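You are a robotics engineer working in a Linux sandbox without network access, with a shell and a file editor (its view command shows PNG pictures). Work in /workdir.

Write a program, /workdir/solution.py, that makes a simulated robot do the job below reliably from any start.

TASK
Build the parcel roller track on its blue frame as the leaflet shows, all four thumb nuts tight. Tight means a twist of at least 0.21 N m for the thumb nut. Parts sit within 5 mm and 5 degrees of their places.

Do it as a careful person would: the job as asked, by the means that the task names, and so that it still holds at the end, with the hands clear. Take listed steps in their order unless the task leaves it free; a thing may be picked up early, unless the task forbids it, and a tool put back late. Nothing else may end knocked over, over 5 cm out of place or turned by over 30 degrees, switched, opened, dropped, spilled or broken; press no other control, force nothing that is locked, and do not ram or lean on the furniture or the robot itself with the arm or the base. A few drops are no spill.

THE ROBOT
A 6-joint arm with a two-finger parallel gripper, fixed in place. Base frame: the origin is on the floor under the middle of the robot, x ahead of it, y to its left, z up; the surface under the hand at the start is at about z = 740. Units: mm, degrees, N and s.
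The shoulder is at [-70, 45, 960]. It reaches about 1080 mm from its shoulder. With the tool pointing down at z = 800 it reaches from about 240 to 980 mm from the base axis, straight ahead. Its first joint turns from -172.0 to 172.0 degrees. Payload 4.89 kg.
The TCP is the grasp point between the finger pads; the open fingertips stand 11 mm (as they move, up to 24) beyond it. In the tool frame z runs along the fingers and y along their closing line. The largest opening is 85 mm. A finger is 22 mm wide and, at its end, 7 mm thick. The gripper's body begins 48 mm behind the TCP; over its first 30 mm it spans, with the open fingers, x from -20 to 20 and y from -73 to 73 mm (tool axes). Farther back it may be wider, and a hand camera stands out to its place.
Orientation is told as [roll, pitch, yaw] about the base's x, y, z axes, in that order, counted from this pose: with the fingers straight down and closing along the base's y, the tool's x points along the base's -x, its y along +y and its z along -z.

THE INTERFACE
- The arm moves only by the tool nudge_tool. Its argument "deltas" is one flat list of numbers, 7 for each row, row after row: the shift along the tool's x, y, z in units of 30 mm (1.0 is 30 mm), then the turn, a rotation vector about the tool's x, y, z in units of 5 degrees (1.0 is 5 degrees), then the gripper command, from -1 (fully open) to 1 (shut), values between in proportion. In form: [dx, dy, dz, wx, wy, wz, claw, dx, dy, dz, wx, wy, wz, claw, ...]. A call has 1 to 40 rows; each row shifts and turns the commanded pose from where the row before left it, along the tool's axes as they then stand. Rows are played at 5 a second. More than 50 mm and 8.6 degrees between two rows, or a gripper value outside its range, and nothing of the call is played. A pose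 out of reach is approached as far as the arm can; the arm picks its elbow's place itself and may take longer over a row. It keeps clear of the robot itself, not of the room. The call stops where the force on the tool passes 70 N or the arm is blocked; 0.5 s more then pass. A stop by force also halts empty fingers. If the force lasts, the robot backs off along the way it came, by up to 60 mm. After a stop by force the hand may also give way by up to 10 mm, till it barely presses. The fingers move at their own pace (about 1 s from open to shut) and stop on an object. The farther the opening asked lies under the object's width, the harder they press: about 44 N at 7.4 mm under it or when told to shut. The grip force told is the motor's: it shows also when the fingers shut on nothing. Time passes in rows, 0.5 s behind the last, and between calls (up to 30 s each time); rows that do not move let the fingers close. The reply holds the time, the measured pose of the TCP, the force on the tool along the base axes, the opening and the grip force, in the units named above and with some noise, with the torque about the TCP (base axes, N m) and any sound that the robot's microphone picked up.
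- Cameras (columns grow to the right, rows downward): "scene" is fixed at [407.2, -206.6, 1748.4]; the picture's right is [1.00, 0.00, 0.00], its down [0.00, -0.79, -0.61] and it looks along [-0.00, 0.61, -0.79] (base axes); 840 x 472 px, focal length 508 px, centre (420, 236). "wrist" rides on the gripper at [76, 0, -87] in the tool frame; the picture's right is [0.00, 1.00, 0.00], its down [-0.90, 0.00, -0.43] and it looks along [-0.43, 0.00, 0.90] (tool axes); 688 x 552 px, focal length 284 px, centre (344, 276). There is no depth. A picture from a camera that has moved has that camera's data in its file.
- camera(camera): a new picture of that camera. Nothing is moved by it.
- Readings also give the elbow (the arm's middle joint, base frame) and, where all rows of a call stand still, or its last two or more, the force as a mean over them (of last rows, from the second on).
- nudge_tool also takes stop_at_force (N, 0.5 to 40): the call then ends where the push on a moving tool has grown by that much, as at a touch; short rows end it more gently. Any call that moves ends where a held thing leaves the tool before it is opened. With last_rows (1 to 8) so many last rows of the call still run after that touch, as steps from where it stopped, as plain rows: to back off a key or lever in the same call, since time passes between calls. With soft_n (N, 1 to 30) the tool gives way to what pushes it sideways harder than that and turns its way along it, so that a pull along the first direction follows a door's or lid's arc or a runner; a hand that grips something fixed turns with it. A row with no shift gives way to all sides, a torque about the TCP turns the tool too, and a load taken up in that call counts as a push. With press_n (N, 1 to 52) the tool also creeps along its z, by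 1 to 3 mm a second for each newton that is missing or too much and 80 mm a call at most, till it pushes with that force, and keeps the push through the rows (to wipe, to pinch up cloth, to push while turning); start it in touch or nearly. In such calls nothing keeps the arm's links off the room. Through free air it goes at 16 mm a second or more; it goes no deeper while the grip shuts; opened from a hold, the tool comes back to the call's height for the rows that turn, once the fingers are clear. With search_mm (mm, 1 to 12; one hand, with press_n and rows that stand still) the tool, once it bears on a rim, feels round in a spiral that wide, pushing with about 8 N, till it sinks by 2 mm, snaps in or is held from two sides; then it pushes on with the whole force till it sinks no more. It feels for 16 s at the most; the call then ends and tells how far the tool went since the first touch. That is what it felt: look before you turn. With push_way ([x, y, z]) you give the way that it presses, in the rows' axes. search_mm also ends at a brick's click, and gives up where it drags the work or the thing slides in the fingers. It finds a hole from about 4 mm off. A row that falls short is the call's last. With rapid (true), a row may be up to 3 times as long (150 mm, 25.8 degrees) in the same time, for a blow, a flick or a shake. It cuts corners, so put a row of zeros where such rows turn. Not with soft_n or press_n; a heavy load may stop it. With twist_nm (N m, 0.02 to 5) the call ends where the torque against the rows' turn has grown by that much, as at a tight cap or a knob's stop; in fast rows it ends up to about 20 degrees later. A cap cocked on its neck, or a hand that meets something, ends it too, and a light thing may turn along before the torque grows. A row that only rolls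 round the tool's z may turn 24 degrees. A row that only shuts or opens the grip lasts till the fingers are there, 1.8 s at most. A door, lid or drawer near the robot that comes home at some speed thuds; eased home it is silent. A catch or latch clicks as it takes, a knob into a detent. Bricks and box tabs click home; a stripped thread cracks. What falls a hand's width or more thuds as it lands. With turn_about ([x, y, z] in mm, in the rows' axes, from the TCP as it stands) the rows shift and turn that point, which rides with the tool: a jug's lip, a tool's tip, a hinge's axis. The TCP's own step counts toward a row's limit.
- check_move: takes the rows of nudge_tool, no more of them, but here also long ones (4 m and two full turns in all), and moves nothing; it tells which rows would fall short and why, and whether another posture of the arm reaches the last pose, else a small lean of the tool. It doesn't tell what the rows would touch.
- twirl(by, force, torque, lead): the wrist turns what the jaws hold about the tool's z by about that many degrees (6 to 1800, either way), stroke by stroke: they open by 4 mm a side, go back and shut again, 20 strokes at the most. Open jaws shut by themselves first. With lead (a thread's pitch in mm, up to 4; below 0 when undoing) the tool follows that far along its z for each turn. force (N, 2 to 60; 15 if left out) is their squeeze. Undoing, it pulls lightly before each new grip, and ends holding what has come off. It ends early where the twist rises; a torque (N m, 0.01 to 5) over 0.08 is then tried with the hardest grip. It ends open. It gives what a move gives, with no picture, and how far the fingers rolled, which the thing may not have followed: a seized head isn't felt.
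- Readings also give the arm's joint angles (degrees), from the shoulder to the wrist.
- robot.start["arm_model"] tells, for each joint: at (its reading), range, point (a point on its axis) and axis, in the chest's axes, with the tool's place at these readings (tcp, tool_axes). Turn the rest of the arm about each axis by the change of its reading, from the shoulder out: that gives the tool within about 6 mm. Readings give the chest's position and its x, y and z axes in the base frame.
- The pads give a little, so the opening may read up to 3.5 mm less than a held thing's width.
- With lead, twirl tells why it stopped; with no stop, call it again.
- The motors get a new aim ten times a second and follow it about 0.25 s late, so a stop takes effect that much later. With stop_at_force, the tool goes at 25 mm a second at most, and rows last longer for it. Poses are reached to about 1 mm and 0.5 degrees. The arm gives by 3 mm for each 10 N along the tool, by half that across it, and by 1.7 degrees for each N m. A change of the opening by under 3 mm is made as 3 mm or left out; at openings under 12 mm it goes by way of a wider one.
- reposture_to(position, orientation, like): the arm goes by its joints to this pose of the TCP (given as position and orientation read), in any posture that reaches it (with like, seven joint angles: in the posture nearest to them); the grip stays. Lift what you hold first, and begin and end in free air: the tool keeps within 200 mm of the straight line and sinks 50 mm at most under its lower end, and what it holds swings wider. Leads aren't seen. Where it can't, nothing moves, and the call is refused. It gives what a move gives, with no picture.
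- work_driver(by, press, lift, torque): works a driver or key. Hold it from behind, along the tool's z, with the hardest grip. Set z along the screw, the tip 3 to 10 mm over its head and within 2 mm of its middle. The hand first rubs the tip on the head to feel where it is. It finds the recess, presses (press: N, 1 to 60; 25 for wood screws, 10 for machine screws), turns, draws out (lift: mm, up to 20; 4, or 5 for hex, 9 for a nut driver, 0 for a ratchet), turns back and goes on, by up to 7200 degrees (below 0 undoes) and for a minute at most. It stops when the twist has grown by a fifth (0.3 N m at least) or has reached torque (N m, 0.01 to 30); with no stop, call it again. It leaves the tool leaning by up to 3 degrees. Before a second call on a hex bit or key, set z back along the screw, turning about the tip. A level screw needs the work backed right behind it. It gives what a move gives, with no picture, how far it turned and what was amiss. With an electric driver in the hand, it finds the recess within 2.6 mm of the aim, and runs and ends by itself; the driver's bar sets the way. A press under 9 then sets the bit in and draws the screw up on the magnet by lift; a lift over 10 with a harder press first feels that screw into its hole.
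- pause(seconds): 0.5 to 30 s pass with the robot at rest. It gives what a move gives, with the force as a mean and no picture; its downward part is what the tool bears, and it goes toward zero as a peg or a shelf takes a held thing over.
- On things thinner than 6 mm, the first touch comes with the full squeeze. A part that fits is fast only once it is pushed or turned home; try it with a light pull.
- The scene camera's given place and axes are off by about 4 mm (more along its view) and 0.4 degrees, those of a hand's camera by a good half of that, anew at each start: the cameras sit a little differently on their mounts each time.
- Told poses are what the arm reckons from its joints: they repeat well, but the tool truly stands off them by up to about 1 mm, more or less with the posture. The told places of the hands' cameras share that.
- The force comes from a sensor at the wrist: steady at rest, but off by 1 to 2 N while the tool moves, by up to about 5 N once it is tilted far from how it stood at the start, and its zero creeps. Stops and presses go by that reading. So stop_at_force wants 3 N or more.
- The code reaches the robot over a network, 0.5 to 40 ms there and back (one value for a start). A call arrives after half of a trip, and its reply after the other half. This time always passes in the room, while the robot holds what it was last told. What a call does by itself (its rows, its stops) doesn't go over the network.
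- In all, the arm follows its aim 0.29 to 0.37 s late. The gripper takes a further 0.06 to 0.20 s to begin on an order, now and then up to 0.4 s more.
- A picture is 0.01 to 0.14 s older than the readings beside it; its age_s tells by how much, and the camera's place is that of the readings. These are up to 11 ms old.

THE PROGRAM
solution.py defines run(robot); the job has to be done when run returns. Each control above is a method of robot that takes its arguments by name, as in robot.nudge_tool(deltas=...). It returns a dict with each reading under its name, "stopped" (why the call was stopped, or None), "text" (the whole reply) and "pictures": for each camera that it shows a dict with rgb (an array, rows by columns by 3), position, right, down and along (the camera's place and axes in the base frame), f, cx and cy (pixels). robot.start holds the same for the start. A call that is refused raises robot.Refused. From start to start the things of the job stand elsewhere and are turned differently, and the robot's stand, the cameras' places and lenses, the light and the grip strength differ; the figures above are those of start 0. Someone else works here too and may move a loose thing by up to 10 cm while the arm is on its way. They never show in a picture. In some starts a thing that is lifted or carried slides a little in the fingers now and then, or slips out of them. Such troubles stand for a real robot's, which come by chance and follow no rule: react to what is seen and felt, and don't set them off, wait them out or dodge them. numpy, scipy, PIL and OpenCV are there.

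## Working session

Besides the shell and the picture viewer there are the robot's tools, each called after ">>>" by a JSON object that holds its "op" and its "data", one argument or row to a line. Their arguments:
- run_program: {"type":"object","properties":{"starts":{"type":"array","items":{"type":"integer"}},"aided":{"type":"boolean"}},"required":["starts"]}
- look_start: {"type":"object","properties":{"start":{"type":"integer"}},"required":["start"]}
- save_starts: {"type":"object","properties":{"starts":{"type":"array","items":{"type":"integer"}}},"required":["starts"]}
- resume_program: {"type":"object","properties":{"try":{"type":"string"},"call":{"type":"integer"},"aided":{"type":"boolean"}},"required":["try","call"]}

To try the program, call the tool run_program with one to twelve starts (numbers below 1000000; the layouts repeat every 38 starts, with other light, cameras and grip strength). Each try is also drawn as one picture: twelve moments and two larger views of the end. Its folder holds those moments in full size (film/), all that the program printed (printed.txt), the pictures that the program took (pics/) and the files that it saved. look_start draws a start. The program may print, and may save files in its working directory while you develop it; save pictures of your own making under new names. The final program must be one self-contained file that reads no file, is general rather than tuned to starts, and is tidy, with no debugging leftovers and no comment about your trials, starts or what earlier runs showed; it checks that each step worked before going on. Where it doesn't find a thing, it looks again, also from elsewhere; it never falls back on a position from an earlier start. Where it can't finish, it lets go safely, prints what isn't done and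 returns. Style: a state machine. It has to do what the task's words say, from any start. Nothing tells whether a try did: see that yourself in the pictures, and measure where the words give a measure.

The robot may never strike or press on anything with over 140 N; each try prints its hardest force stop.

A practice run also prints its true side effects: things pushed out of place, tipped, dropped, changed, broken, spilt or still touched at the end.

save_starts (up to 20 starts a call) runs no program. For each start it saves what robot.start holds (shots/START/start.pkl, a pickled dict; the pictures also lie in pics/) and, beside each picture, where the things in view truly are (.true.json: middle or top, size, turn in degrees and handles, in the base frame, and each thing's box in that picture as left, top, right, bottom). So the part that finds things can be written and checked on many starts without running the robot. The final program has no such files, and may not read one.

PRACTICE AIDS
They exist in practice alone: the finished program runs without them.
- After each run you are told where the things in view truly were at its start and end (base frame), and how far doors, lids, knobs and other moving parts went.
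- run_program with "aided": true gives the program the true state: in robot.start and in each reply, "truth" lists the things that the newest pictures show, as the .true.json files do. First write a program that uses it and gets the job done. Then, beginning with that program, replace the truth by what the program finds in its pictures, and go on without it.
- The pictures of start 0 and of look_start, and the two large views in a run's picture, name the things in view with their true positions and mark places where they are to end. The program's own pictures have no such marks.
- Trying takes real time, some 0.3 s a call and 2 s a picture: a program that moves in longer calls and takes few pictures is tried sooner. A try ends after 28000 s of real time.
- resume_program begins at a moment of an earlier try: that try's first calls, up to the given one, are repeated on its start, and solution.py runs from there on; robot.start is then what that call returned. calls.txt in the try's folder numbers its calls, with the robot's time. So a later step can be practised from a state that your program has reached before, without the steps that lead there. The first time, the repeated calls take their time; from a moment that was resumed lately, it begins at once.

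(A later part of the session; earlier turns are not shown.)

```bash
cd /workdir; cat src/d_fit.py src/e_search.py src/f_plan.py
```

```text
# ------------------------------------------------------------------------------------ model fits
# A shape is fitted to pictures by its marks: points on its edges, each with the direction in the
# picture in which its colour should end.


def outward(view, pose, directions):
    return unit((directions @ pose[:3, :3].T @ view.pose[:3, :3])[:, :2])


def outline_marks(view, solids, pose):
    """The marks on the silhouette of the solids taken together."""
    points, first, second = np.concatenate([solid.edges for solid in solids], axis=1)
    sight = apply(inv(pose), view.pose[:3, 3]) - points
    a, b = (first * sight).sum(1, keepdims=True), (second * sight).sum(1, keepdims=True)
    keep = (a * b < 0)[:, 0]
    points, normals = points[keep], outward(view, pose, (abs(b) * first + abs(a) * second)[keep])
    if len(solids) > 1:
        covered, pixels = view.cover(solids, pose), view.project(apply(pose, points))
        along = normals[:, ::-1] * (1, -1)
        keep = sample(covered, pixels - 2.5 * normals) > 0.9
        for out, aside in (2, -2), (2, 2), (4, 0):
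            keep &= sample(covered, pixels + out * normals + aside * along) < 0.4
        points, normals = points[keep], normals[keep]
    return points, normals


def ring_marks(view, pose, points, tangents, away):
    """The marks on a circle whose colour ends in the direction away."""
    across = np.cross(tangents, apply(inv(pose), view.pose[:3, 3]) - points)
    return points, outward(view, pose, across * np.sign((across * away).sum(1, keepdims=True)))


def bore_marks(view, shape, pose):
    eye = apply(inv(pose), view.pose[:3, 3])
    spokes = np.c_[circle(1, 20), np.zeros(20)]
    for x, radius, mouth in shape.bores:
        middle = np.array([x, 0, mouth * np.sign(eye[2])])
        if unit(eye - middle)[2] * np.sign(eye[2]) > 0.3:
            points = middle + radius * spokes
            yield (*ring_marks(view, pose, points, np.cross(spokes, (0, 0, 1)), -spokes), "bore")


def cap_marks(view, pose):
    """Both borders of a roller's black end caps, without the part that the axle covers."""
    eye = apply(inv(pose), view.pose[:3, 3])
    spokes = np.c_[np.zeros(48), circle(1, 48)]
    tangents, facing = np.cross(spokes, (1, 0, 0)), spokes @ unit(eye * (0, 1, 1))
    for end in (-1, 1):
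        axis, near = np.array([end, 0, 0]), facing > 0.35
        yield (*ring_marks(view, pose, 14 * spokes[near] + TUBE_END * axis, tangents[near], -axis), "cap")
        rim = (facing * np.sign(CAP_END - end * eye[0]) > 0.35) & (abs(facing) < 0.9) & (np.arange(48) % 2 == 0)
        yield (*ring_marks(view, pose, CAP_RADIUS * spokes[rim] + CAP_END * axis, tangents[rim], axis), "cap")


def marks(view, shape, pose):
    points, normals = outline_marks(view, shape.solids, pose)
    if shape in ROLLERS:
        flank = abs(points[:, 0]) < 66
        return [(points[flank], normals[flank], shape.colour), *cap_marks(view, pose)]
    return [(points, normals, shape.colour), *bore_marks(view, shape, pose)]


def find_edges(view, colour, pixels, normals, reach):
    """How far along its normal each mark finds the end of its colour, and whether it does."""
    offsets = np.arange(-reach - 2, reach + 2.1, 0.5)
    lines = pixels[:, None] + offsets[:, None] * normals[:, None]
    rgb = sample(view.rgb, lines)
    slope = norm(rgb[:, 2:] - rgb[:, :-2], axis=2)
    if colour == "grey":
        drop = ramp(slope[:, 3:-3], 0.02, 0.08)
    else:
        profile = sample(view.map(colour), lines)
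        drop = np.clip(profile[:, :-8] - profile[:, 8:], -1, 1)
        drop = np.maximum(drop, -0.8 * drop) if colour == "bore" else drop
    score = drop * np.sqrt(slope[:, 3:-3]) * np.exp(-0.5 * (offsets[4:-4] / reach) ** 2)
    rows, best = np.arange(len(pixels)), score.argmax(1)
    weights = slope[rows[:, None], best[:, None] + np.arange(7)]
    weights = np.maximum(weights - 0.3 * weights.max(1, keepdims=True), 1e-9)
    centroid = weights @ np.arange(-1.5, 1.6, 0.5) / weights.sum(1)
    return offsets[4:-4][best] + centroid, drop[rows, best] > 0.5


def match(view, shape, pose, reach, others):
    """Rows of (point, normal, found pixel, whether found) for the marks that can be seen."""
    groups = marks(view, shape, pose)
    points, normals = np.vstack([g[0] for g in groups]), np.vstack([g[1] for g in groups])
    colours = np.hstack([np.full(len(g[0]), g[2]) for g in groups])
    placed = apply(pose, points)
    pixels = view.project(placed)
    seen = (view.local(placed)[:, 2] > 25) & (sample(view.clear, pixels) > 0.99)
    eye = view.pose[:3, 3]
    for thing in others:
        if seen.any():
            blends = thing.shape is shape and shape is not STEEL
            seen[seen] = ~thing.hides(eye, eye + (placed[seen] - eye) * (2 if blends else 1))
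    rows = np.c_[points, normals, pixels, np.zeros(len(points))]
    for colour in set(colours[seen]):
        chosen = seen & (colours == colour)
        offsets, rows[chosen, 7] = find_edges(view, colour, pixels[chosen], normals[chosen], reach)
        rows[chosen, 5:7] += offsets[:, None] * normals[chosen]
    return rows[seen]


def linearise(view, pose, rows):
    """The marks' errors in pixels, and their slopes by the shape's pose and by the camera's."""
    points, normals, edges = rows[:, :3], rows[:, 3:5], rows[:, 5:7]
    placed = apply(pose, points)
    local = view.local(placed)
    errors = ((view.project(placed) - edges) * normals).sum(1)
    by_camera = np.c_[normals, -(normals * local[:, :2]).sum(1) / local[:, 2]] * view.focal / local[:, 2:]
    by_shape = by_camera @ view.pose[:3, :3].T @ pose[:3, :3]
    return errors, np.c_[by_shape, np.radians(np.cross(points, by_shape)),
                         -by_camera, -np.radians(np.cross(local, by_camera))]


@dataclass
class Fit:
    """The share is that of the marks that lie on edges; the agreement stresses a long part's ends."""
    pose: np.ndarray
    mount: np.ndarray
    marks: int
    share: float
    agreement: float


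def fit(shape, guess, views, spread, reaches, others=(), mount_spread=(0,) * 6):
    """Moves a shape from its guess, held back by spread, till its marks lie on the edges seen.

    Marks behind the other things, or in front of one of the same colour, are left out. With a
    mount_spread, the pose of the camera on its mount is corrected too.
    """
    stiffness = 1 / np.maximum(np.r_[spread, mount_spread], 1e-4) ** 2
    state, cameras, errors = np.zeros(12), [view.pose for view in views], np.zeros(0)
    for reach in reaches:
        matches = [match(view, shape, guess @ step(state), reach, others) for view in views]
        found = np.vstack(matches)[:, 7]
        for scale in reach / 2, reach / 3, reach / 4:
            parts = [linearise(view, guess @ step(state), rows) for view, rows in zip(views, matches)]
            errors, slopes = np.hstack([p[0] for p in parts]), np.vstack([p[1] for p in parts])
            weighted = slopes.T * found / (1 + (errors / scale) ** 2)
            state -= np.linalg.solve(weighted @ slopes + np.diag(stiffness),
                                     weighted @ errors + stiffness * state)
            for view, camera in zip(views, cameras):
                view.pose = camera @ step(state[6:])
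    agreeing = found * (abs(errors) < 1.0)
    agreement = share = agreeing.sum() / max(len(errors), 1)
    if shape in (BAR, *ROLLERS):
        lengthwise = abs(slopes[:, 0]) > 0.4 * norm(slopes[:, :3], axis=1)
        agreement = (share + agreeing[lengthwise].sum() / max(lengthwise.sum(), 8)) / 2
    return Fit(guess @ step(state), step(state[6:]), len(errors), share, agreement)



# ------------------------------------------------------------------------------------ search
# Pictures are laid flat on a level over the bench. A template scores each place and heading from
# mean(colour, length, width, x, y), the share of a colour in a rectangle of the shape's own axes.

CELL = 3.0
AGREEMENT = attrgetter("agreement")


def frame_template(mean):
    sides = [mean("blue", 350, 20, 0, y) - mean("blue", 350, 15, 0, 1.5 * y) for y in (-88, 88)]
    ends = [mean("blue", 20, 170, x) - mean("blue", 15, 170, 1.25 * x) for x in (-175, 175)]
    return (2 * sum(sides) + sum(ends)) / 6


def roller_template(colour):
    def template(mean):
        caps = np.min([mean("black", 15, 21, x) - 0.5 * mean("black", 15, 69, x) for x in (-73, 73)], axis=0)
        tube = np.min([mean(colour, 39, 15, x) - 2 * mean("black", 39, 9, x) for x in (-39, 0, 39)], axis=0)
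        if colour == "grey":
            shading = [mean("lit", 39, 9, x) - mean("lit", 39, 33, x) for x in (-39, 0, 39)]
            tube = tube * ramp(np.min(shading, axis=0), -0.02, 0.15)
        return np.sqrt(np.maximum(caps, 0)) * tube
    return template


def bar_template(mean):
    body = np.min([mean("yellow", 78, 15, x) for x in (-120, -40, 40, 120)], axis=0)
    ends = mean("yellow", 15, 15, -168) + mean("yellow", 15, 15, 168)
    sides = mean("yellow", 300, 9, 0, -18) + mean("yellow", 300, 9, 0, 18)
    return body - 0.3 * ends - 0.2 * sides


def nut_template(mean):
    return mean("red", 27, 27) - mean("red", 63, 63)


def stop_template(mean):
    return np.sqrt(abs(mean("green", 99, 9) * mean("green", 9, 9))) - 0.5 * mean("green", 135, 33)


def plate_template(mean):
    return 2 * mean("green", 99, 81) - 1.5 * mean("green", 129, 111)


def cradle_template(mean):
    rails = [mean("brown", 321, 15, 0, y) - mean("brown", 321, 15, 0, 1.3 * y) for y in (-88, 88)]
    ends = [mean("brown", 15, 190, x) - mean("brown", 15, 190, 1.16 * x) for x in (-153, 153)]
    return (sum(rails) + sum(ends)) / 4


def leaflet_template(mean):
    """The page's bright lower edge, with drawings behind it."""
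    def edge(length, x):
        return ramp(mean("lit", length, 9, x, 9) - mean("lit", length, 9, x, -3), 0, 0.5)

    page = np.mean([edge(69, x) for x in range(-175, 176, 70)], axis=0) * mean("grey", 420, 21, 0, 12)
    drawings = np.min([mean("ink", 135, 99, x, 90) for x in (-135, 0, 135)], axis=0)
    return (page - 0.2 * edge(27, -228) - 0.2 * edge(27, 228)) * ramp(drawings, 0, 0.06)


@dataclass
class Search:
    """How a shape is looked for: the level and headings to try, and how it may rest."""
    template: object
    level: float
    headings: range
    least: float
    height: float
    spread: tuple
    each_view: bool = False
    stances: tuple = ()


SEARCHES = {
    FRAME: Search(frame_template, 25, range(0, 180, 3), 0.3, 0, (20, 20, 0.5, 0.05, 0.05, 3)),
    BRAKE: Search(roller_template("orange"), 24, range(0, 180, 4), 0.15, 18, (8, 8, 5, 0, 2, 4), True),
    STEEL: Search(roller_template("grey"), 24, range(0, 180, 4), 0.15, 18, (8, 8, 5, 0, 2, 4), True),
    BAR: Search(bar_template, 12, range(0, 180, 3), 0.25, 10, (10, 10, 0.3, 0.1, 0.05, 3), True),
    NUT: Search(nut_template, 12, range(1), 0.25, 9, (8, 8, 0.3, 0.1, 0.1, 20), True),
    STOP: Search(stop_template, 70, range(0, 180, 4), 0.2, 50.5, (10, 10, 0.1, 1, 0.1, 5)),
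    CRADLE: Search(cradle_template, 15, range(0, 180, 3), 0.3, 0, (10, 10, 0.1, 0, 0, 3)),
    LEAFLET: Search(leaflet_template, 2, range(0, 360, 2), 0.3, 0, (18, 8, 0.1, 0, 0, 3)),
}
FALLEN = {
    **{shape: replace(SEARCHES[shape], spread=(10, 10, 10, 0, 8, 6),
                      stances=[turn(y=pitch) for pitch in (0, -14, 14)]) for shape in ROLLERS},
    BAR: replace(SEARCHES[BAR], spread=(10, 10, 10, 10, 5, 5),
                 stances=[turn(y=pitch) @ turn(x=roll) for pitch in (0, -8, 8) for roll in (0, 90)]),
    NUT: replace(SEARCHES[NUT], spread=(8, 8, 8, 15, 15, 15),
                 stances=[turn(), turn(x=180), *(turn(z=yaw) @ turn(y=90) for yaw in range(0, 360, 45))]),
    STOP: Search(plate_template, 8, range(0, 180, 6), 0.2, 4, (10,) * 6,
                 stances=[turn(x=-90), *(turn(*tilt) @ turn(x=90) for tilt in [(0, 0), *circle(30, 4)])]),
}


def overhead(views, colour, centre, cells, level):
    """A colour as seen from above on a level, the steepest views counting most."""
    ticks = CELL * np.arange(-cells, cells + 1)
    points = np.dstack(np.broadcast_arrays(centre[0] + ticks, centre[1] + ticks[:, None], BENCH_Z + level))
    total = weights = 0
    for view in views:
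        pixels, sight = view.project(points), view.pose[:3, 3] - points
        weight = sample(view.clear, pixels) * (sight[..., 2] / norm(sight, axis=2)) ** 2
        total = total + weight * sample(cv2.GaussianBlur(view.map(colour), (0, 0), 1), pixels)
        weights = weights + weight
    return np.float32(total / np.maximum(weights, 0.15))


def peaks(shape, search, views, centre, radius, lift):
    """Where the template answers within the radius, as rows of (score, x, y, lift, heading)."""
    cells = int((radius + norm(shape.half[:2]) + 30) / CELL)
    layer = lru_cache(None)(lambda colour: overhead(views, colour, centre, cells, search.level + lift))
    size, rows = (2 * cells + 1,) * 2, []
    for angle in search.headings:
        spin = cv2.getRotationMatrix2D((cells, cells), angle, 1)
        turned = lru_cache(None)(lambda colour: cv2.warpAffine(layer(colour), spin, size))

        def mean(colour, length, width, x=0, y=0):
            window = int(length / CELL) | 1, int(width / CELL) | 1
            return np.roll(cv2.blur(turned(colour), window), (-round(y / CELL), -round(x / CELL)), (0, 1))

        score = search.template(mean)
        for i, j in np.argwhere((score > search.least) & (score == cv2.dilate(score, np.ones((9, 9))))):
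            offset = apply(turn(z=angle), ((j - cells) * CELL, (i - cells) * CELL, 0))[:2]
            if norm(offset) < radius:
                rows.append((score[i, j], *(centre[:2] + offset), lift, angle))
    return rows


def guesses(shape, views, centre, radius, fallen=False):
    """Rough poses of the shape within the radius, with their scores, the likeliest first."""
    search, rows = (FALLEN if fallen else SEARCHES)[shape], []
    for lift in (0, 22, 45, 68) if fallen else (0,):
        if search.each_view and len(views) > 1:
            rows += [row for view in views for row in peaks(shape, search, [view], view.pose[:2, 3], 380, lift)
                     if norm(row[1:3] - centre[:2]) < radius]
        else:
            rows += peaks(shape, search, views, centre, radius, lift)
    kept = []
    for score, x, y, lift, angle in sorted(rows, reverse=True):
        pose = shift(x, y, BENCH_Z + search.height + lift) @ turn(z=angle)
        if not any(overlap(shape, pose, other) for _, other in kept):
            kept.append((score, pose))
    return kept


def on_bench(pose):
    return shift(*pose[:2, 3], BENCH_Z) @ turn(z=heading(pose))


def levelled(pose):
    return shift(z=pose[2, 3] - BENCH_Z) @ on_bench(pose)


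def overlap(shape, pose, other):
    """Whether two poses of a shape are too alike to be two things."""
    offset = apply(inv(on_bench(other)), pose[:3, 3])
    parallel = shape is NUT or abs(wrap(heading(pose) - heading(other), 180)) < 20
    return parallel and (abs(offset[:2]) < np.maximum(shape.half[:2] * (0.3, 1), 14)).all()
< truncated lines 314-339 >
...pose, play):
    """The spread of a part that can only slide and swivel on what it lies on."""
    upright = pose[2, :3] ** 2
    return np.r_[play * (1 - upright) + 0.05, (20 if shape is NUT else play / 2) * upright + 0.02]


def best_views(shape, pose, views):
    """The few views that show a shape in this pose most fully and from nearest."""
    def worth(view):
        shown = sample(view.clear, view.project(apply(pose, shape.solids[0].wire))).mean()
        return shown / norm(view.pose[:3, 3] - pose[:3, 3]) ** 2

    return sorted(views, key=worth)[-4:]


def confirm(thing, views, others, spread):
    """Fits a thing that should be just where it is thought to be."""
    return fit(thing.shape, thing.pose, best_views(thing.shape, thing.pose, views), spread, (4, 2, 2), others)


def settle(shape, guess, views, others, spread, persist=True):
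    """Fits a shape from a rough guess; if it persists, it tries again beside a middling fit."""
    def attempt(start):
        rough = fit(shape, start, views, spread, (10, 6, 4), others)
        return fit(shape, rough.pose, views, spread, (3, 2), others)

    views = best_views(shape, guess, views)
    others = [thing for thing in others if norm(thing.place - guess[:3, 3]) < 450]
    best = max(attempt(guess), fit(shape, guess, views, spread, (4, 3, 2), others), key=AGREEMENT)
    for axis, sign in itertools.product((1, 5, 0), (1, -1)):
        if persist and 0.3 < best.agreement < 0.75:
            best = max(best, attempt(best.pose @ step(sign * spread[axis] * np.eye(6)[axis])), key=AGREEMENT)
    return best


def convincing(shape, result):
    return result.agreement > (0.65 if shape is BAR else 0.55) and result.marks > (30 if shape is NUT else 60)


def occupied(shape, pose, things):
    """Whether one of the parts among the things takes up that room."""
    core = apply(pose, np.outer((-0.6, 0, 0.6), shape.half * (1, 0, 0)))
    return any(thing.distance(core) < 0 for thing in things if thing.shape in PARTS)


def accept(shape, results, others):
    """The things that the convincing fits stand for, the best first."""
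    found = []
    for result in sorted(results, key=lambda result: -result.agreement - 0.06 * rests(shape, result.pose)):
        pose = result.pose
        if convincing(shape, result) and not occupied(shape, pose, found + others):
            if rests(shape, pose):
                pose = laid(shape, pose)
            elif norm(gap(levelled(pose), pose)) < 1.8:
                pose = levelled(pose)
            found.append(Thing(shape, pose))
    return found


def find(shape, views, centre, radius, others, most):
    """The things of a shape that stand as usual within the radius, besides the others."""
    results = []
    for _, guess in guesses(shape, views, centre, radius)[:most + 4 + sum(t.shape is shape for t in others)]:
        if not any(thing.shape is shape and overlap(shape, guess, thing.pose) for thing in others):
            stand = [Thing(STOP_STAND, on_bench(guess))] if shape is STOP else []
            results.append(settle(shape, guess, views, others + stand, SEARCHES[shape].spread))
    return accept(shape, results, others)[:most]


def find_fallen(shape, views, others, most):
    """The things of a shape that lie anyhow, besides the others: spotted in one view, fitted to all."""
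    search, spotted, results = FALLEN[shape], [], []
    for view in views:
        new = [guess for _, guess in guesses(shape, [view], view.pose[:3, 3], 330, fallen=True)
               if not any(thing.shape is shape and same_sight(view, guess, thing) for thing in others)]
        spotted += [settle(shape, guess @ stance, [view], others, search.spread, persist=False)
                    for guess in new[:most + 1] for stance in search.stances]
    for thing in accept(shape, spotted, others)[:most + 3]:
        for start in thing.pose, *(levelled(thing.pose) @ stance for stance in search.stances):
            results.append(settle(shape, start, views, others, search.spread, persist=False))
            flat = laid(shape, results[-1].pose)
            if abs(flat[2, 3] - results[-1].pose[2, 3]) < 8:
                results.append(settle(shape, flat, views, others, sliding(shape, flat, 8), persist=False))
    return [replace(thing, fallen=True) for thing in accept(shape, results, others)[:most]]



# ------------------------------------------------------------------------------------ planning

SHOULDER = np.array([60.0, 0.0, 960.0])
POLE_SWING = -106.0
UP = np.array([0.0, 0.0, 1.0])
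TRAVEL_Z = BENCH_Z + 103
DRAW_BACK = 46.0


class Posture:
    """How the arm stands for a tool pose: its stretch, its wrist's roll and balls along its links."""

    def __init__(self, tool):
        along = tool[:3, 2]
        wrist = tool[:3, 3] - 242 * along - SHOULDER
        self.radius = norm(wrist[:2])
        swing = np.arctan2(wrist[1], wrist[0]) - np.arcsin(min(1, 134 / self.radius))
        left = np.array([-np.sin(swing), np.cos(swing), 0])
        ahead = unit(np.cross(along, left))
        forearm = wrist - 134 * left - 100 * ahead
        self.swing, self.span = np.degrees(swing), norm(forearm)
        self.roll = np.degrees(np.arctan2(tool[:3, 1] @ ahead, -tool[:3, 0] @ ahead))
        self.balls = SHOULDER + [wrist + 60 * along, wrist, wrist - 100 * ahead, forearm + 67 * left,
                                 forearm, 0.9 * forearm + 15 * UP]
        self.sound = (self.span < 803 and self.radius > 255 and abs(self.roll) < 165
                      and self.swing > POLE_SWING and self.balls[1:, 2].min() > BENCH_Z + 140)


def path(start, goal, pace, swing=8.4):
    """Poses along a straight line, turning the way round that the wrist allows."""
    first, last = Posture(start), Posture(goal)
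    wanted = (last.swing - first.swing) - (last.roll - first.roll)
    yaw = wanted + wrap(heading(goal @ turn(z=90)) - heading(start @ turn(z=90)) - wanted)
    tilt = gap(start, turn(z=-yaw) @ goal)[3:]
    line = goal[:3, 3] - start[:3, 3]
    count = int(max(norm(line) / pace, (abs(yaw) + norm(tilt)) / swing)) + 1
    poses = [turn(z=yaw * part) @ start @ turn(*tilt * part) for part in np.arange(1, count + 1) / count]
    for k, pose in enumerate(poses, 1):
        pose[:3, 3] = start[:3, 3] + line * k / count
    return poses


@lru_cache(maxsize=None)
def hand_wire(opening):
    return np.vstack([solid.wire for solid in finger_solids(opening) + PALM])


@lru_cache(maxsize=None)
def pad_corners(*openings):
    return np.vstack([solid.corners for opening in openings for solid in finger_solids(opening)[:2]])


def headroom(tool, points, things):
    """The room between the tall things and the arm, with points that ride on the tool."""
    points, balls = apply(tool, points), Posture(tool).balls
    return min(min(thing.distance(points), thing.distance(balls) - 56)
               for thing in things if thing.shape in (LEAFLET, WALLS))


def finger_room(tool, opening, obstacles, behind=0):
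    """The room between the hand, on its way in along its axis, and a cloud of obstacle points."""
    points = apply(inv(tool), obstacles)
    points = points[(abs(points[:, :2] - (30, 0)) < 90).all(1) & (points[:, 2] < 36)]
    room = 12.0
    for solid in finger_solids(opening, behind) + PALM:
        near = ((points > solid.corners.min(0) - room) & (points < solid.corners.max(0) + room)).all(1)
        room = solid.distance(points[near]).min(initial=room)
    return room


def raised(tool, points):
    """The tool's pose lifted, if need be, till points that ride on it pass over the low things."""
    return shift(z=max(0, TRAVEL_Z - apply(tool, points)[:, 2].min())) @ tool


def route(start, goal, points, things, frame):
    """Waypoints that keep clear of the leaflet: the straight way, or one bent toward the robot."""
    def drawn_in(tool):
        return shift(*-frame[:3, 1] * np.clip(apply(inv(frame), tool[:3, 3])[1] + 20, 0, None)) @ tool

    def room(waypoints):
        poses = [pose for a, b in zip([start, *waypoints], waypoints) for pose in path(a, b, 35, 15)]
        return min(15, *(headroom(pose, points, things) for pose in poses))

    first, last = raised(start, points), raised(goal, points)
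    sag = shift(z=max(raised(pose, points)[2, 3] - pose[2, 3] for pose in path(first, last, 50, 15)))
    first, last = sag @ first, sag @ last
    best, most = None, -np.inf
    for middle in [], [drawn_in(first)], [drawn_in(last)], [drawn_in(first), drawn_in(last)]:
        waypoints = [first, *middle, last, goal]
        if (free := room(waypoints)) > most + 1:
            best, most = waypoints, free
        if most >= 15:
            break
    return best if most > 0 else None


def width(shape, in_hand):
    """How wide a part is between the fingers."""
    return {BAR: 20, NUT: 27, STOP: 85 if abs(in_hand[1, 2]) > 0.7 else 8}.get(shape, 28)


def setting_down(shape, in_hand):
    """How a held part is let go so that it comes to rest upright, or a quarter turn nearer to that.

    Returns the tool's attitude, the part's attitude at rest, and the quarter turns still lacking.
    """
    if width(shape, in_hand) == WIDE_OPEN:
        rest = turn(x=-90 * np.sign(in_hand[2, 1]))
        return rest @ inv(shift(*-in_hand[:3, 3]) @ in_hand), rest, 0
    most_tilt, topples = (58, 34) if shape is BAR else (45, 25)
    angle = np.degrees(np.arccos(np.clip(-in_hand[2, 2], -1, 1)))
    axis = unit(np.cross(UP, in_hand[:3, 2]))
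    quarters = max(0, int(np.ceil((angle - most_tilt - topples) / 90)))
    angle -= 90 * quarters
    rest = HAND_DOWN @ turn(*axis * angle) @ shift(*-in_hand[:3, 3]) @ in_hand
    return HAND_DOWN @ turn(*axis * np.clip(angle, -most_tilt, most_tilt)), rest, quarters


@dataclass
class Grasp:
    """A way to hold a part: spin turns the part onto itself, and tool is the tool's pose on it then."""
    spin: np.ndarray
    tool: np.ndarray
    width: int
    opening: int
    cost: float
    fit_for_seat: bool

    def on(self, part):
        return part.pose @ self.spin @ self.tool


def holds(shape):
    """Rows of (offset from the middle, roll, pitch, how far the fingertips reach past the middle)."""
    pitches = 0, -10, 10, -20, 20, -30, 30
    if shape in ROLLERS:
        return [*itertools.product((0, -15, 15, -30, 30, -45, 45, -56, 56), (0,), pitches, (8, 5, 3)),
                *itertools.product((0, -30, 30, -56, 56), (0,), (0, -20, 20), (0, -3))]
    if shape is BAR:
        return [*itertools.product((18, 35, 55, 75, 100), (0,), pitches, (3, 0)),
                *itertools.product((0, 25, 50, 75, 100), (-90, 90), (0,), (-4,))]
    if shape is NUT:
        return [*itertools.product((0, -4, -8), (0,), pitches, (5, 1)),
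                *itertools.product((0,), (0,), [sign * a for a in range(45, 181, 15) for sign in (1, -1)], (5, 1))]
    return [*itertools.product((0, -20, 20), (0,), pitches, (-12, -22)),
            *itertools.product((0,), (0,), (42, -42, 52, -52, 90, -90, 135, -135, 180), (-26,)),
            *itertools.product((-25, -10, 5), (-90, 90), (45,), (-8.3,)),
            *itertools.product((-25, -10), (-90, 90), (30,), (-4.2,))]


@lru_cache(maxsize=None)
def grasps(shape):
    """The ways to hold a shape, each with a cost for how awkward it is."""
    spins = [turn(z=yaw) for yaw in range(0, 360, 45 if shape is NUT else 180)]
    if shape in ROLLERS or shape is BAR:
        rolls = (0, 180) if shape is BAR else (0, -8, 8, -16, 16, -22, 22, -30, 30, -38, 38)
        spins = [spin @ turn(x=roll) for spin in spins for roll in rolls]
    margins = {BAR: (12, 6), NUT: (12, 6), STOP: (22, 12)}.get(shape, (10, 6))
    found, best_depth = [], holds(shape)[0][3]
    for offset, roll, pitch, depth in holds(shape):
        tool = shift(-offset) @ turn(x=roll) @ HAND_DOWN @ turn(y=pitch)
        across = width(shape, inv(tool))
        tool = tool @ shift(z=depth - fingertip(across))
        cost = ((offset / (2.4 if shape is NUT else 15)) ** 2 + min(abs(pitch) / 20, 2) ** 2
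                + 0.6 * abs(best_depth - depth) + 40 * setting_down(shape, inv(tool))[2])
        exact = {NUT: pitch == offset == 0, BAR: offset < 60 and abs(pitch + roll) <= 20, STOP: True}.get(shape, depth > 0)
        openings = sorted({min(across + margin, WIDE_OPEN) for margin in margins}, reverse=True)
        found += [Grasp(spin, tool, across, opening, cost + 1.5 * rank, exact)
                  for spin in spins for rank, opening in enumerate(openings)]
    return found


def ranked_grasps(part):
    """The grasps that come from above, as (cost, grasp), the easiest first."""
    ranked = []
    for grasp in grasps(part.shape):
        tool = grasp.on(part)
        tilt = np.degrees(np.arccos(np.clip(-tool[2, 2], -1, 1)))
        if tilt < 50 and apply(tool, pad_corners(grasp.opening, grasp.width))[:, 2].min() > BENCH_Z + 2:
            ranked.append((grasp.cost + (tilt / 11) ** 2, grasp))
    return sorted(ranked, key=lambda entry: entry[0])


def cloud(things, centre):
    """Points on the things round a place."""
    points = np.vstack([thing.skin for thing in things if thing.shape is not WALLS])
    return points[norm(points[:, :2] - centre[:2], axis=1) < 240]


def lookouts(tool):
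    """The far and the near pose from which the hand looks at what it is about to take."""
    near = tool @ shift(z=-DRAW_BACK)
    return shift(z=80) @ near, near


def grasp_room(tool, opening, things, obstacles):
    """The least room that the hand has on its way to a grasp; below zero if the arm can't make it."""
    stations = tool, shift(z=35) @ tool, *lookouts(tool), shift(z=25) @ lookouts(tool)[0]
    if not all(Posture(station).sound for station in stations):
        return -np.inf
    room = finger_room(tool, opening, obstacles, 60)
    if room > 0:
        room = min(room, *(headroom(station, hand_wire(opening), things) / 3 for station in stations))
    return room


def seatings(shape, in_hand, seat):
    """The tool poses that bring a held part to its seat."""
    poses = [seat @ turn(z=yaw) @ inv(in_hand) for yaw in range(0, 360, 45 if shape is NUT else 180)]
    return [pose for pose in poses if Posture(pose).sound and Posture(shift(z=110) @ pose).sound]


def choose_grasp(part, things, now, surcharge=lambda grasp: 0):
    """The easiest grasp that has room, or None, with its cost."""
    obstacles, roll = cloud(things, part.place), Posture(now).roll
    best, least = None, np.inf
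    for cost, grasp in ranked_grasps(part):
        if cost > least:
            break
        room = grasp_room(grasp.on(part), grasp.opening, things, obstacles)
        if room > 0.3:
            posture = Posture(grasp.on(part))
            cost += (1.5 * max(0, 4 - room) ** 2 + abs(posture.roll - roll) / 200
                     + max(0, posture.span - 780) / 12 + max(0, POLE_SWING + 3 - posture.swing) * 2)
            if cost < least and (cost := cost + surcharge(grasp)) < least:
                best, least = grasp, cost
    return best, least
```

```bash
cd /workdir; sed -n 155,195p src/e_search.py; cat src/g_arm.py src/h_bench.py
```

```text
def overlap(shape, pose, other):
    """Whether two poses of a shape are too alike to be two things."""
    offset = apply(inv(on_bench(other)), pose[:3, 3])
    parallel = shape is NUT or abs(wrap(heading(pose) - heading(other), 180)) < 20
    return parallel and (abs(offset[:2]) < np.maximum(shape.half[:2] * (0.3, 1), 14)).all()


def same_sight(view, guess, thing):
    """Whether a guess is only the thing itself, taken to lie on another level."""
    sight = guess[:3, 3] - view.pose[:3, 3]
    return overlap(thing.shape, shift(*sight * (thing.place[2] - guess[2, 3]) / sight[2]) @ guess, thing.pose)


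def laid(shape, pose):
    """The nearest pose in which a shape rests on the bench."""
    if shape in ROLLERS:
        pose = levelled(pose)
    elif shape is NUT and abs(pose[2, 2]) < 0.7:
        pose = max((pose @ turn(z=yaw) for yaw in range(0, 360, 45)), key=lambda option: option[2, 0])
    up = pose[2, :3]
    off = np.cross(np.sign(up) * (abs(up) == abs(up).max()), up)
    pose = pose @ turn(*unit(off) * np.degrees(np.arcsin(norm(off))))
    return shift(z=BENCH_Z - apply(pose, shape.hull.corners)[:, 2].min()) @ pose


def rests(shape, pose):
    error = gap(pose, laid(shape, pose))
    return norm(error[:3]) < 1.5 and norm(error[3:]) < 2


def sliding(shape, pose, play):
    """The spread of a part that can only slide and swivel on what it lies on."""
    upright = pose[2, :3] ** 2
    return np.r_[play * (1 - upright) + 0.05, (20 if shape is NUT else play / 2) * upright + 0.02]


def best_views(shape, pose, views):
    """The few views that show a shape in this pose most fully and from nearest."""
    def worth(view):


# ------------------------------------------------------------------------------------ the arm


class Mishap(Exception):
    """A step didn't go as planned; the job takes stock and tries again."""


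class OutOfReach(Mishap):
    """The arm stopped short of a pose without touching anything."""


class Arm:
    """Moves the tool to poses and takes pictures. Its poses agree with those of the wrist camera."""

    def __init__(self, robot):
        self.robot, self.reading = robot, robot.start
        self.bias = np.eye(4)
        self.white, self.mount = bench_white(robot.start["pictures"]["wrist"]), np.eye(4)
        self.claw = -1.0
        self.view_of(robot.start["pictures"]["wrist"])
        self.aim = self.pose

    @property
    def pose(self):
        pose = shift(*self.reading["position"]) @ shift(*self.bias[:3, 3])
        pose[:3, :3] = self.bias[:3, :3] @ self.told_axes()
        return pose

    def told_axes(self):
        turned = Rotation.from_euler("xyz", self.reading["orientation"], degrees=True).as_matrix()
        return turned @ HAND_DOWN[:3, :3]

    @property
    def opening(self):
        return self.reading["grip_width"]

    def view_of(self, picture):
        view = View(picture, self.white, self.mount, self.opening)
        self.bias[:3, 3] += 0.5 * (view.tool[:3, 3] - self.pose[:3, 3])
        self.bias[:3, :3] = view.tool[:3, :3] @ self.told_axes().T
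        return view

    def look(self, balance=False):
        picture = self.robot.camera(camera="wrist")["pictures"]["wrist"]
        if balance:
            self.white = bench_white(picture)
        return self.view_of(picture)

    def play(self, poses, **options):
        """Sends poses as rows. Returns why the robot stopped short, or None."""
        for first in range(0, len(poses), 40):
            chunk, deltas = poses[first:first + 40], []
            for before, after in zip([self.aim, *chunk], chunk):
                deltas += [*gap(before, after) / (30, 30, 30, 5, 5, 5), self.claw]
            self.reading = self.robot.nudge_tool(deltas=[float(value) for value in deltas], **options)
            self.aim = chunk[-1]
            if self.reading["stopped"]:
                self.aim = self.pose
                return self.reading["stopped"]
            if "out of reach" in self.reading["text"]:
                self.aim = self.pose
                raise OutOfReach("the arm doesn't reach that far")
        return None

    def move(self, *waypoints, pace=45.0, rest=2):
        """Goes through free air."""
        poses = [self.aim]
        for waypoint in waypoints:
            if abs(gap(poses[-1], waypoint)).max() > 0.01:
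                poses += path(poses[-1], waypoint, pace)
        if stopped := self.play(poses[1:] + poses[-1:] * rest):
            raise Mishap(f"the arm stopped on its way: {stopped}")
        if rest:
            error = gap(self.aim, self.pose)
            self.aim = self.aim @ step(error * (1 if norm(error[:3]) > 1.5 or norm(error[3:]) > 0.7 else 0.2))

    def feel(self, goal, force, pace=5.0):
        """Goes straight toward a pose till it touches something. Returns whether it did."""
        start, line = self.aim, goal[:3, 3] - self.aim[:3, 3]
        stopped = self.play(path(start, goal, pace), stop_at_force=force)
        if stopped and "as much as was asked" not in stopped:
            raise Mishap(f"the arm stopped on its way: {stopped}")
        if stopped:
            self.aim = shift(*unit(line) * (unit(line) @ (self.pose - goal)[:3, 3])) @ goal
        return bool(stopped)

    def twirl(self, **options):
        """Turns what lies between the fingers. Returns why the robot stopped, or None."""
        self.reading = self.robot.twirl(**options)
        self.aim = self.pose
        self.set_claw(self.opening)
        return self.reading["stopped"]

    def set_claw(self, opening):
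        self.claw = float(np.clip(1 - 2 * opening / WIDE_OPEN, -1, 1))

    def grip(self, opening):
        self.set_claw(opening)
        self.play([self.aim])


# ------------------------------------------------------------------------------------ the bench


class Bench:
    """What is known of the work place: the frame, the props, and the loose and the fitted parts."""

    def __init__(self, frame):
        self.frame = frame
        self.fixed = [Thing(shape, frame) for shape in (FRAME, BOLTS, WALLS)]
        self.seats = [Thing(shape, frame @ seat) for shape, seat in SEATS]
        self.stopovers = [Thing(STOP, frame @ pose) for pose in STOPOVERS]
        self.props, self.loose, self.fitted = [], [], []
        self.fallen, self.failed_holds = set(), []

    def things(self, *besides):
        every = self.fixed + self.props + self.loose + self.fitted
        return [thing for thing in every if thing not in besides]

    def lacking(self, shape):
        return PARTS.get(shape, 1) - sum(thing.shape is shape for thing in self.things())

    def open_seats(self):
        return [seat for seat in self.seats if seat not in self.fitted]

    def in_seat(self, seat, views):
        """The pose of the part that the views show in a seat, or None. A nut may stand higher."""
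        others = self.things(seat)
        if seat.shape is NUT:
            result = settle(NUT, seat.pose @ shift(z=4), views, others, (0.7, 0.7, 6, 0.1, 0.1, 20))
        else:
            play = (1.5, 1, 2, 1.5, 1, 1) if seat.shape is STOP else (1.5, 0.5, 0.5, 0, 0.2, 0.2)
            result = confirm(seat, views, others, play)
        there = (result.share if seat.shape is BAR else result.agreement) > 0.55 and result.marks > 20
        return result.pose if there and abs(gap(seat.pose, result.pose)[:2]).max() < 4 else None

    def review(self, views):
        """Forgets the loose parts that aren't where they were, and notes what sits in the next seats."""
        for part in list(self.loose):
            result = confirm(part, views, self.things(part), sliding(part.shape, part.pose, 1.5))
            if convincing(part.shape, result):
                part.pose = result.pose
            else:
                self.loose.remove(part)
        seats = self.open_seats()
        for seat in seats:
            if seat.shape is seats[0].shape and not occupied(seat.shape, seat.pose, self.loose):
                if (pose := self.in_seat(seat, views)) is not None and seat.shape is NUT:
                    self.loose.append(Thing(NUT, pose))
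                elif pose is not None:
                    self.fitted.append(seat)

    def stud_under(self, part):
        """The open seat on whose stud a nut stands, or None."""
        return next((seat for seat in self.open_seats() if seat.shape is part.shape is NUT and part.pose[2, 2] > 0.99
                     and (abs(gap(seat.pose, part.pose)[:3]) < (3, 3, 12)).all()), None)

    def discover(self, shapes, views):
        """Adds the things of these shapes that the views show and that aren't known yet."""
        for shape in shapes:
            if shape in self.fallen and self.lacking(shape) > 0:
                self.loose += find_fallen(shape, views, self.things(), self.lacking(shape))
            if self.lacking(shape) > 0:
                middle, radius = ((0, 230, 0), 220) if shape is LEAFLET else ((0, 100, 0), 680)
                found = find(shape, views, apply(self.frame, middle), radius, self.things(), self.lacking(shape))
                (self.loose if shape in PARTS else self.props).extend(found)
                if shape is STOP and found:
                    self.props = [prop for prop in self.props if prop.shape is not STOP_STAND]
                    self.props.append(Thing(STOP_STAND, on_bench(found[0].pose)))

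    def follow(self, part, view):
        """Measures a loose part anew, and looks round if it was moved. Returns whether it was seen."""
        others = self.things(part)
        starts = [part.pose, part.pose @ turn(x=180)] if part.fallen and part.shape in (NUT, STOP) else [part.pose]
        result = max((settle(part.shape, start, [view], others, sliding(part.shape, start, 8)) for start in starts),
                     key=AGREEMENT)
        sure = result.marks > 25 and (result.agreement > 0.7 or result.share > 0.95)
        found = [] if sure or part.fallen else find(part.shape, [view], part.place, 150, others, 1)
        if sure or found or convincing(part.shape, result):
            part.pose = found[0].pose if found else result.pose
            return True
        return False

    def refresh(self, view, *besides):
        """Follows the loose parts that a picture should show but doesn't."""
        for part in self.loose:
            if part not in besides and norm(part.place[:2] - view.pose[:2, 3]) < 280:
                result = fit(part.shape, part.pose, [view], sliding(part.shape, part.pose, 2), (4, 2), self.things(part))
                if result.marks > 30 and result.agreement < 0.3:
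                    self.follow(part, view)

    def inside_frame(self, part):
        points = apply(inv(self.frame) @ part.pose, part.shape.solids[0].wire)
        return (abs(points[:, :2]) < (183, 96)).all(1).any()

    def built_before(self, shape):
        """The parts that may stand on the frame when one of this shape is fetched."""
        last = max(index for index, seat in enumerate(self.seats) if seat.shape is shape)
        return self.seats[:last]

    def grasp_for(self, part, seat, now, begun=None):
        """The best grasp that brings a part to a seat (or anywhere, without one), with its cost.

        A grasp already begun is favoured, and those like one that failed are shunned.
        """
        def surcharge(grasp):
            if seat and not (grasp.fit_for_seat and self.seatings(seat, inv(grasp.tool))):
                return np.inf
            offsets = [inv(failed) @ grasp.on(part) for failed in self.failed_holds]
            failures = sum(norm(offset[:3, 3]) < 20 and abs(offset.diagonal()).min() > 0.99 for offset in offsets)
            return 6 * failures + 5 * (begun is not None and grasp is not begun)

        same = self.loose if part in self.stopovers else [part]
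        return choose_grasp(part, self.things(*same), now, surcharge)

    def seatings(self, seat, in_hand):
        things, across = self.fixed + self.props + self.fitted, width(seat.shape, in_hand)
        obstacles = cloud(things, seat.place)
        return [tool for tool in seatings(seat.shape, in_hand, seat.pose)
                if finger_room(tool, across, obstacles) > 0 and headroom(tool, hand_wire(across), things) > 5]

    def useful_stopovers(self, seat, now):
        """The stopovers from which the end stop can be brought to its seat."""
        return [stopover for stopover in self.stopovers
                if seat.shape is STOP and self.grasp_for(stopover, seat, now)[0]]

    def parking(self, part, in_hand, now):
        """The nearest free place for a held part, from where it can be taken well later on.

        Returns the tool's pose for letting go and the part's pose at rest.
        """
        shape, others, across = part.shape, self.things(part), width(part.shape, in_hand)
        later = others + [seat for seat in self.built_before(shape) if seat not in others]
        keep_off = [thing for thing in later if thing.shape not in (BOLTS, WALLS)]
        tool, rest, _ = setting_down(shape, in_hand)
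        lowest = apply(tool, np.vstack([apply(in_hand, shape.hull.corners), hand_wire(across)]))[:, 2].min()
        tool = shift(*-(tool @ in_hand)[:2, 3], -lowest) @ tool
        rest = shift(z=-apply(rest, shape.hull.corners)[:, 2].min()) @ rest
        least, easiest = ranked_grasps(Thing(shape, shift(z=BENCH_Z) @ rest))[0]
        stopovers = self.useful_stopovers(self.seats[-1], now) if across == WIDE_OPEN else []

        def surcharge(grasp):
            leads_on = not stopovers or any(self.seatings(stopover, inv(grasp.tool)) for stopover in stopovers)
            return 0 if leads_on and grasp.fit_for_seat >= easiest.fit_for_seat else np.inf

        here = apply(inv(self.frame), part.place)[:2]
        bearing = heading(inv(self.frame) @ now @ turn(z=90))
        spots = itertools.product(range(-460, 500, 20), range(-180, 320, 20), (bearing, 0, 90, 180, 270))
        for x, y, yaw in sorted(spots, key=lambda spot: norm(spot[:2] - here) + abs(wrap(spot[2] - bearing))):
            spot = shift(x, y) @ turn(z=yaw - heading(tool @ turn(z=90)))
            outline = apply(spot @ rest, shape.hull.corners)
            if outline[:, 1].min() < BENCH_FRONT + 30 or abs(outline[:, 0]).max() > BENCH_X - 40:
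                continue
            spot = on_bench(self.frame) @ spot
            parked = Thing(shape, spot @ rest)
            points = apply(parked.pose, shape.hull.wire)
            if (all(thing.shape.hull.distance(apply(inv(thing.pose), points)).min() > 18 for thing in keep_off)
                    and grasp_room(spot @ tool, min(across + 10, WIDE_OPEN), others, cloud(others, parked.place)) > 3
                    and choose_grasp(parked, later, now, surcharge)[1] < least + 4):
                return spot @ tool, parked.pose
        raise Mishap(f"there is no free place for the {shape.name}")
```

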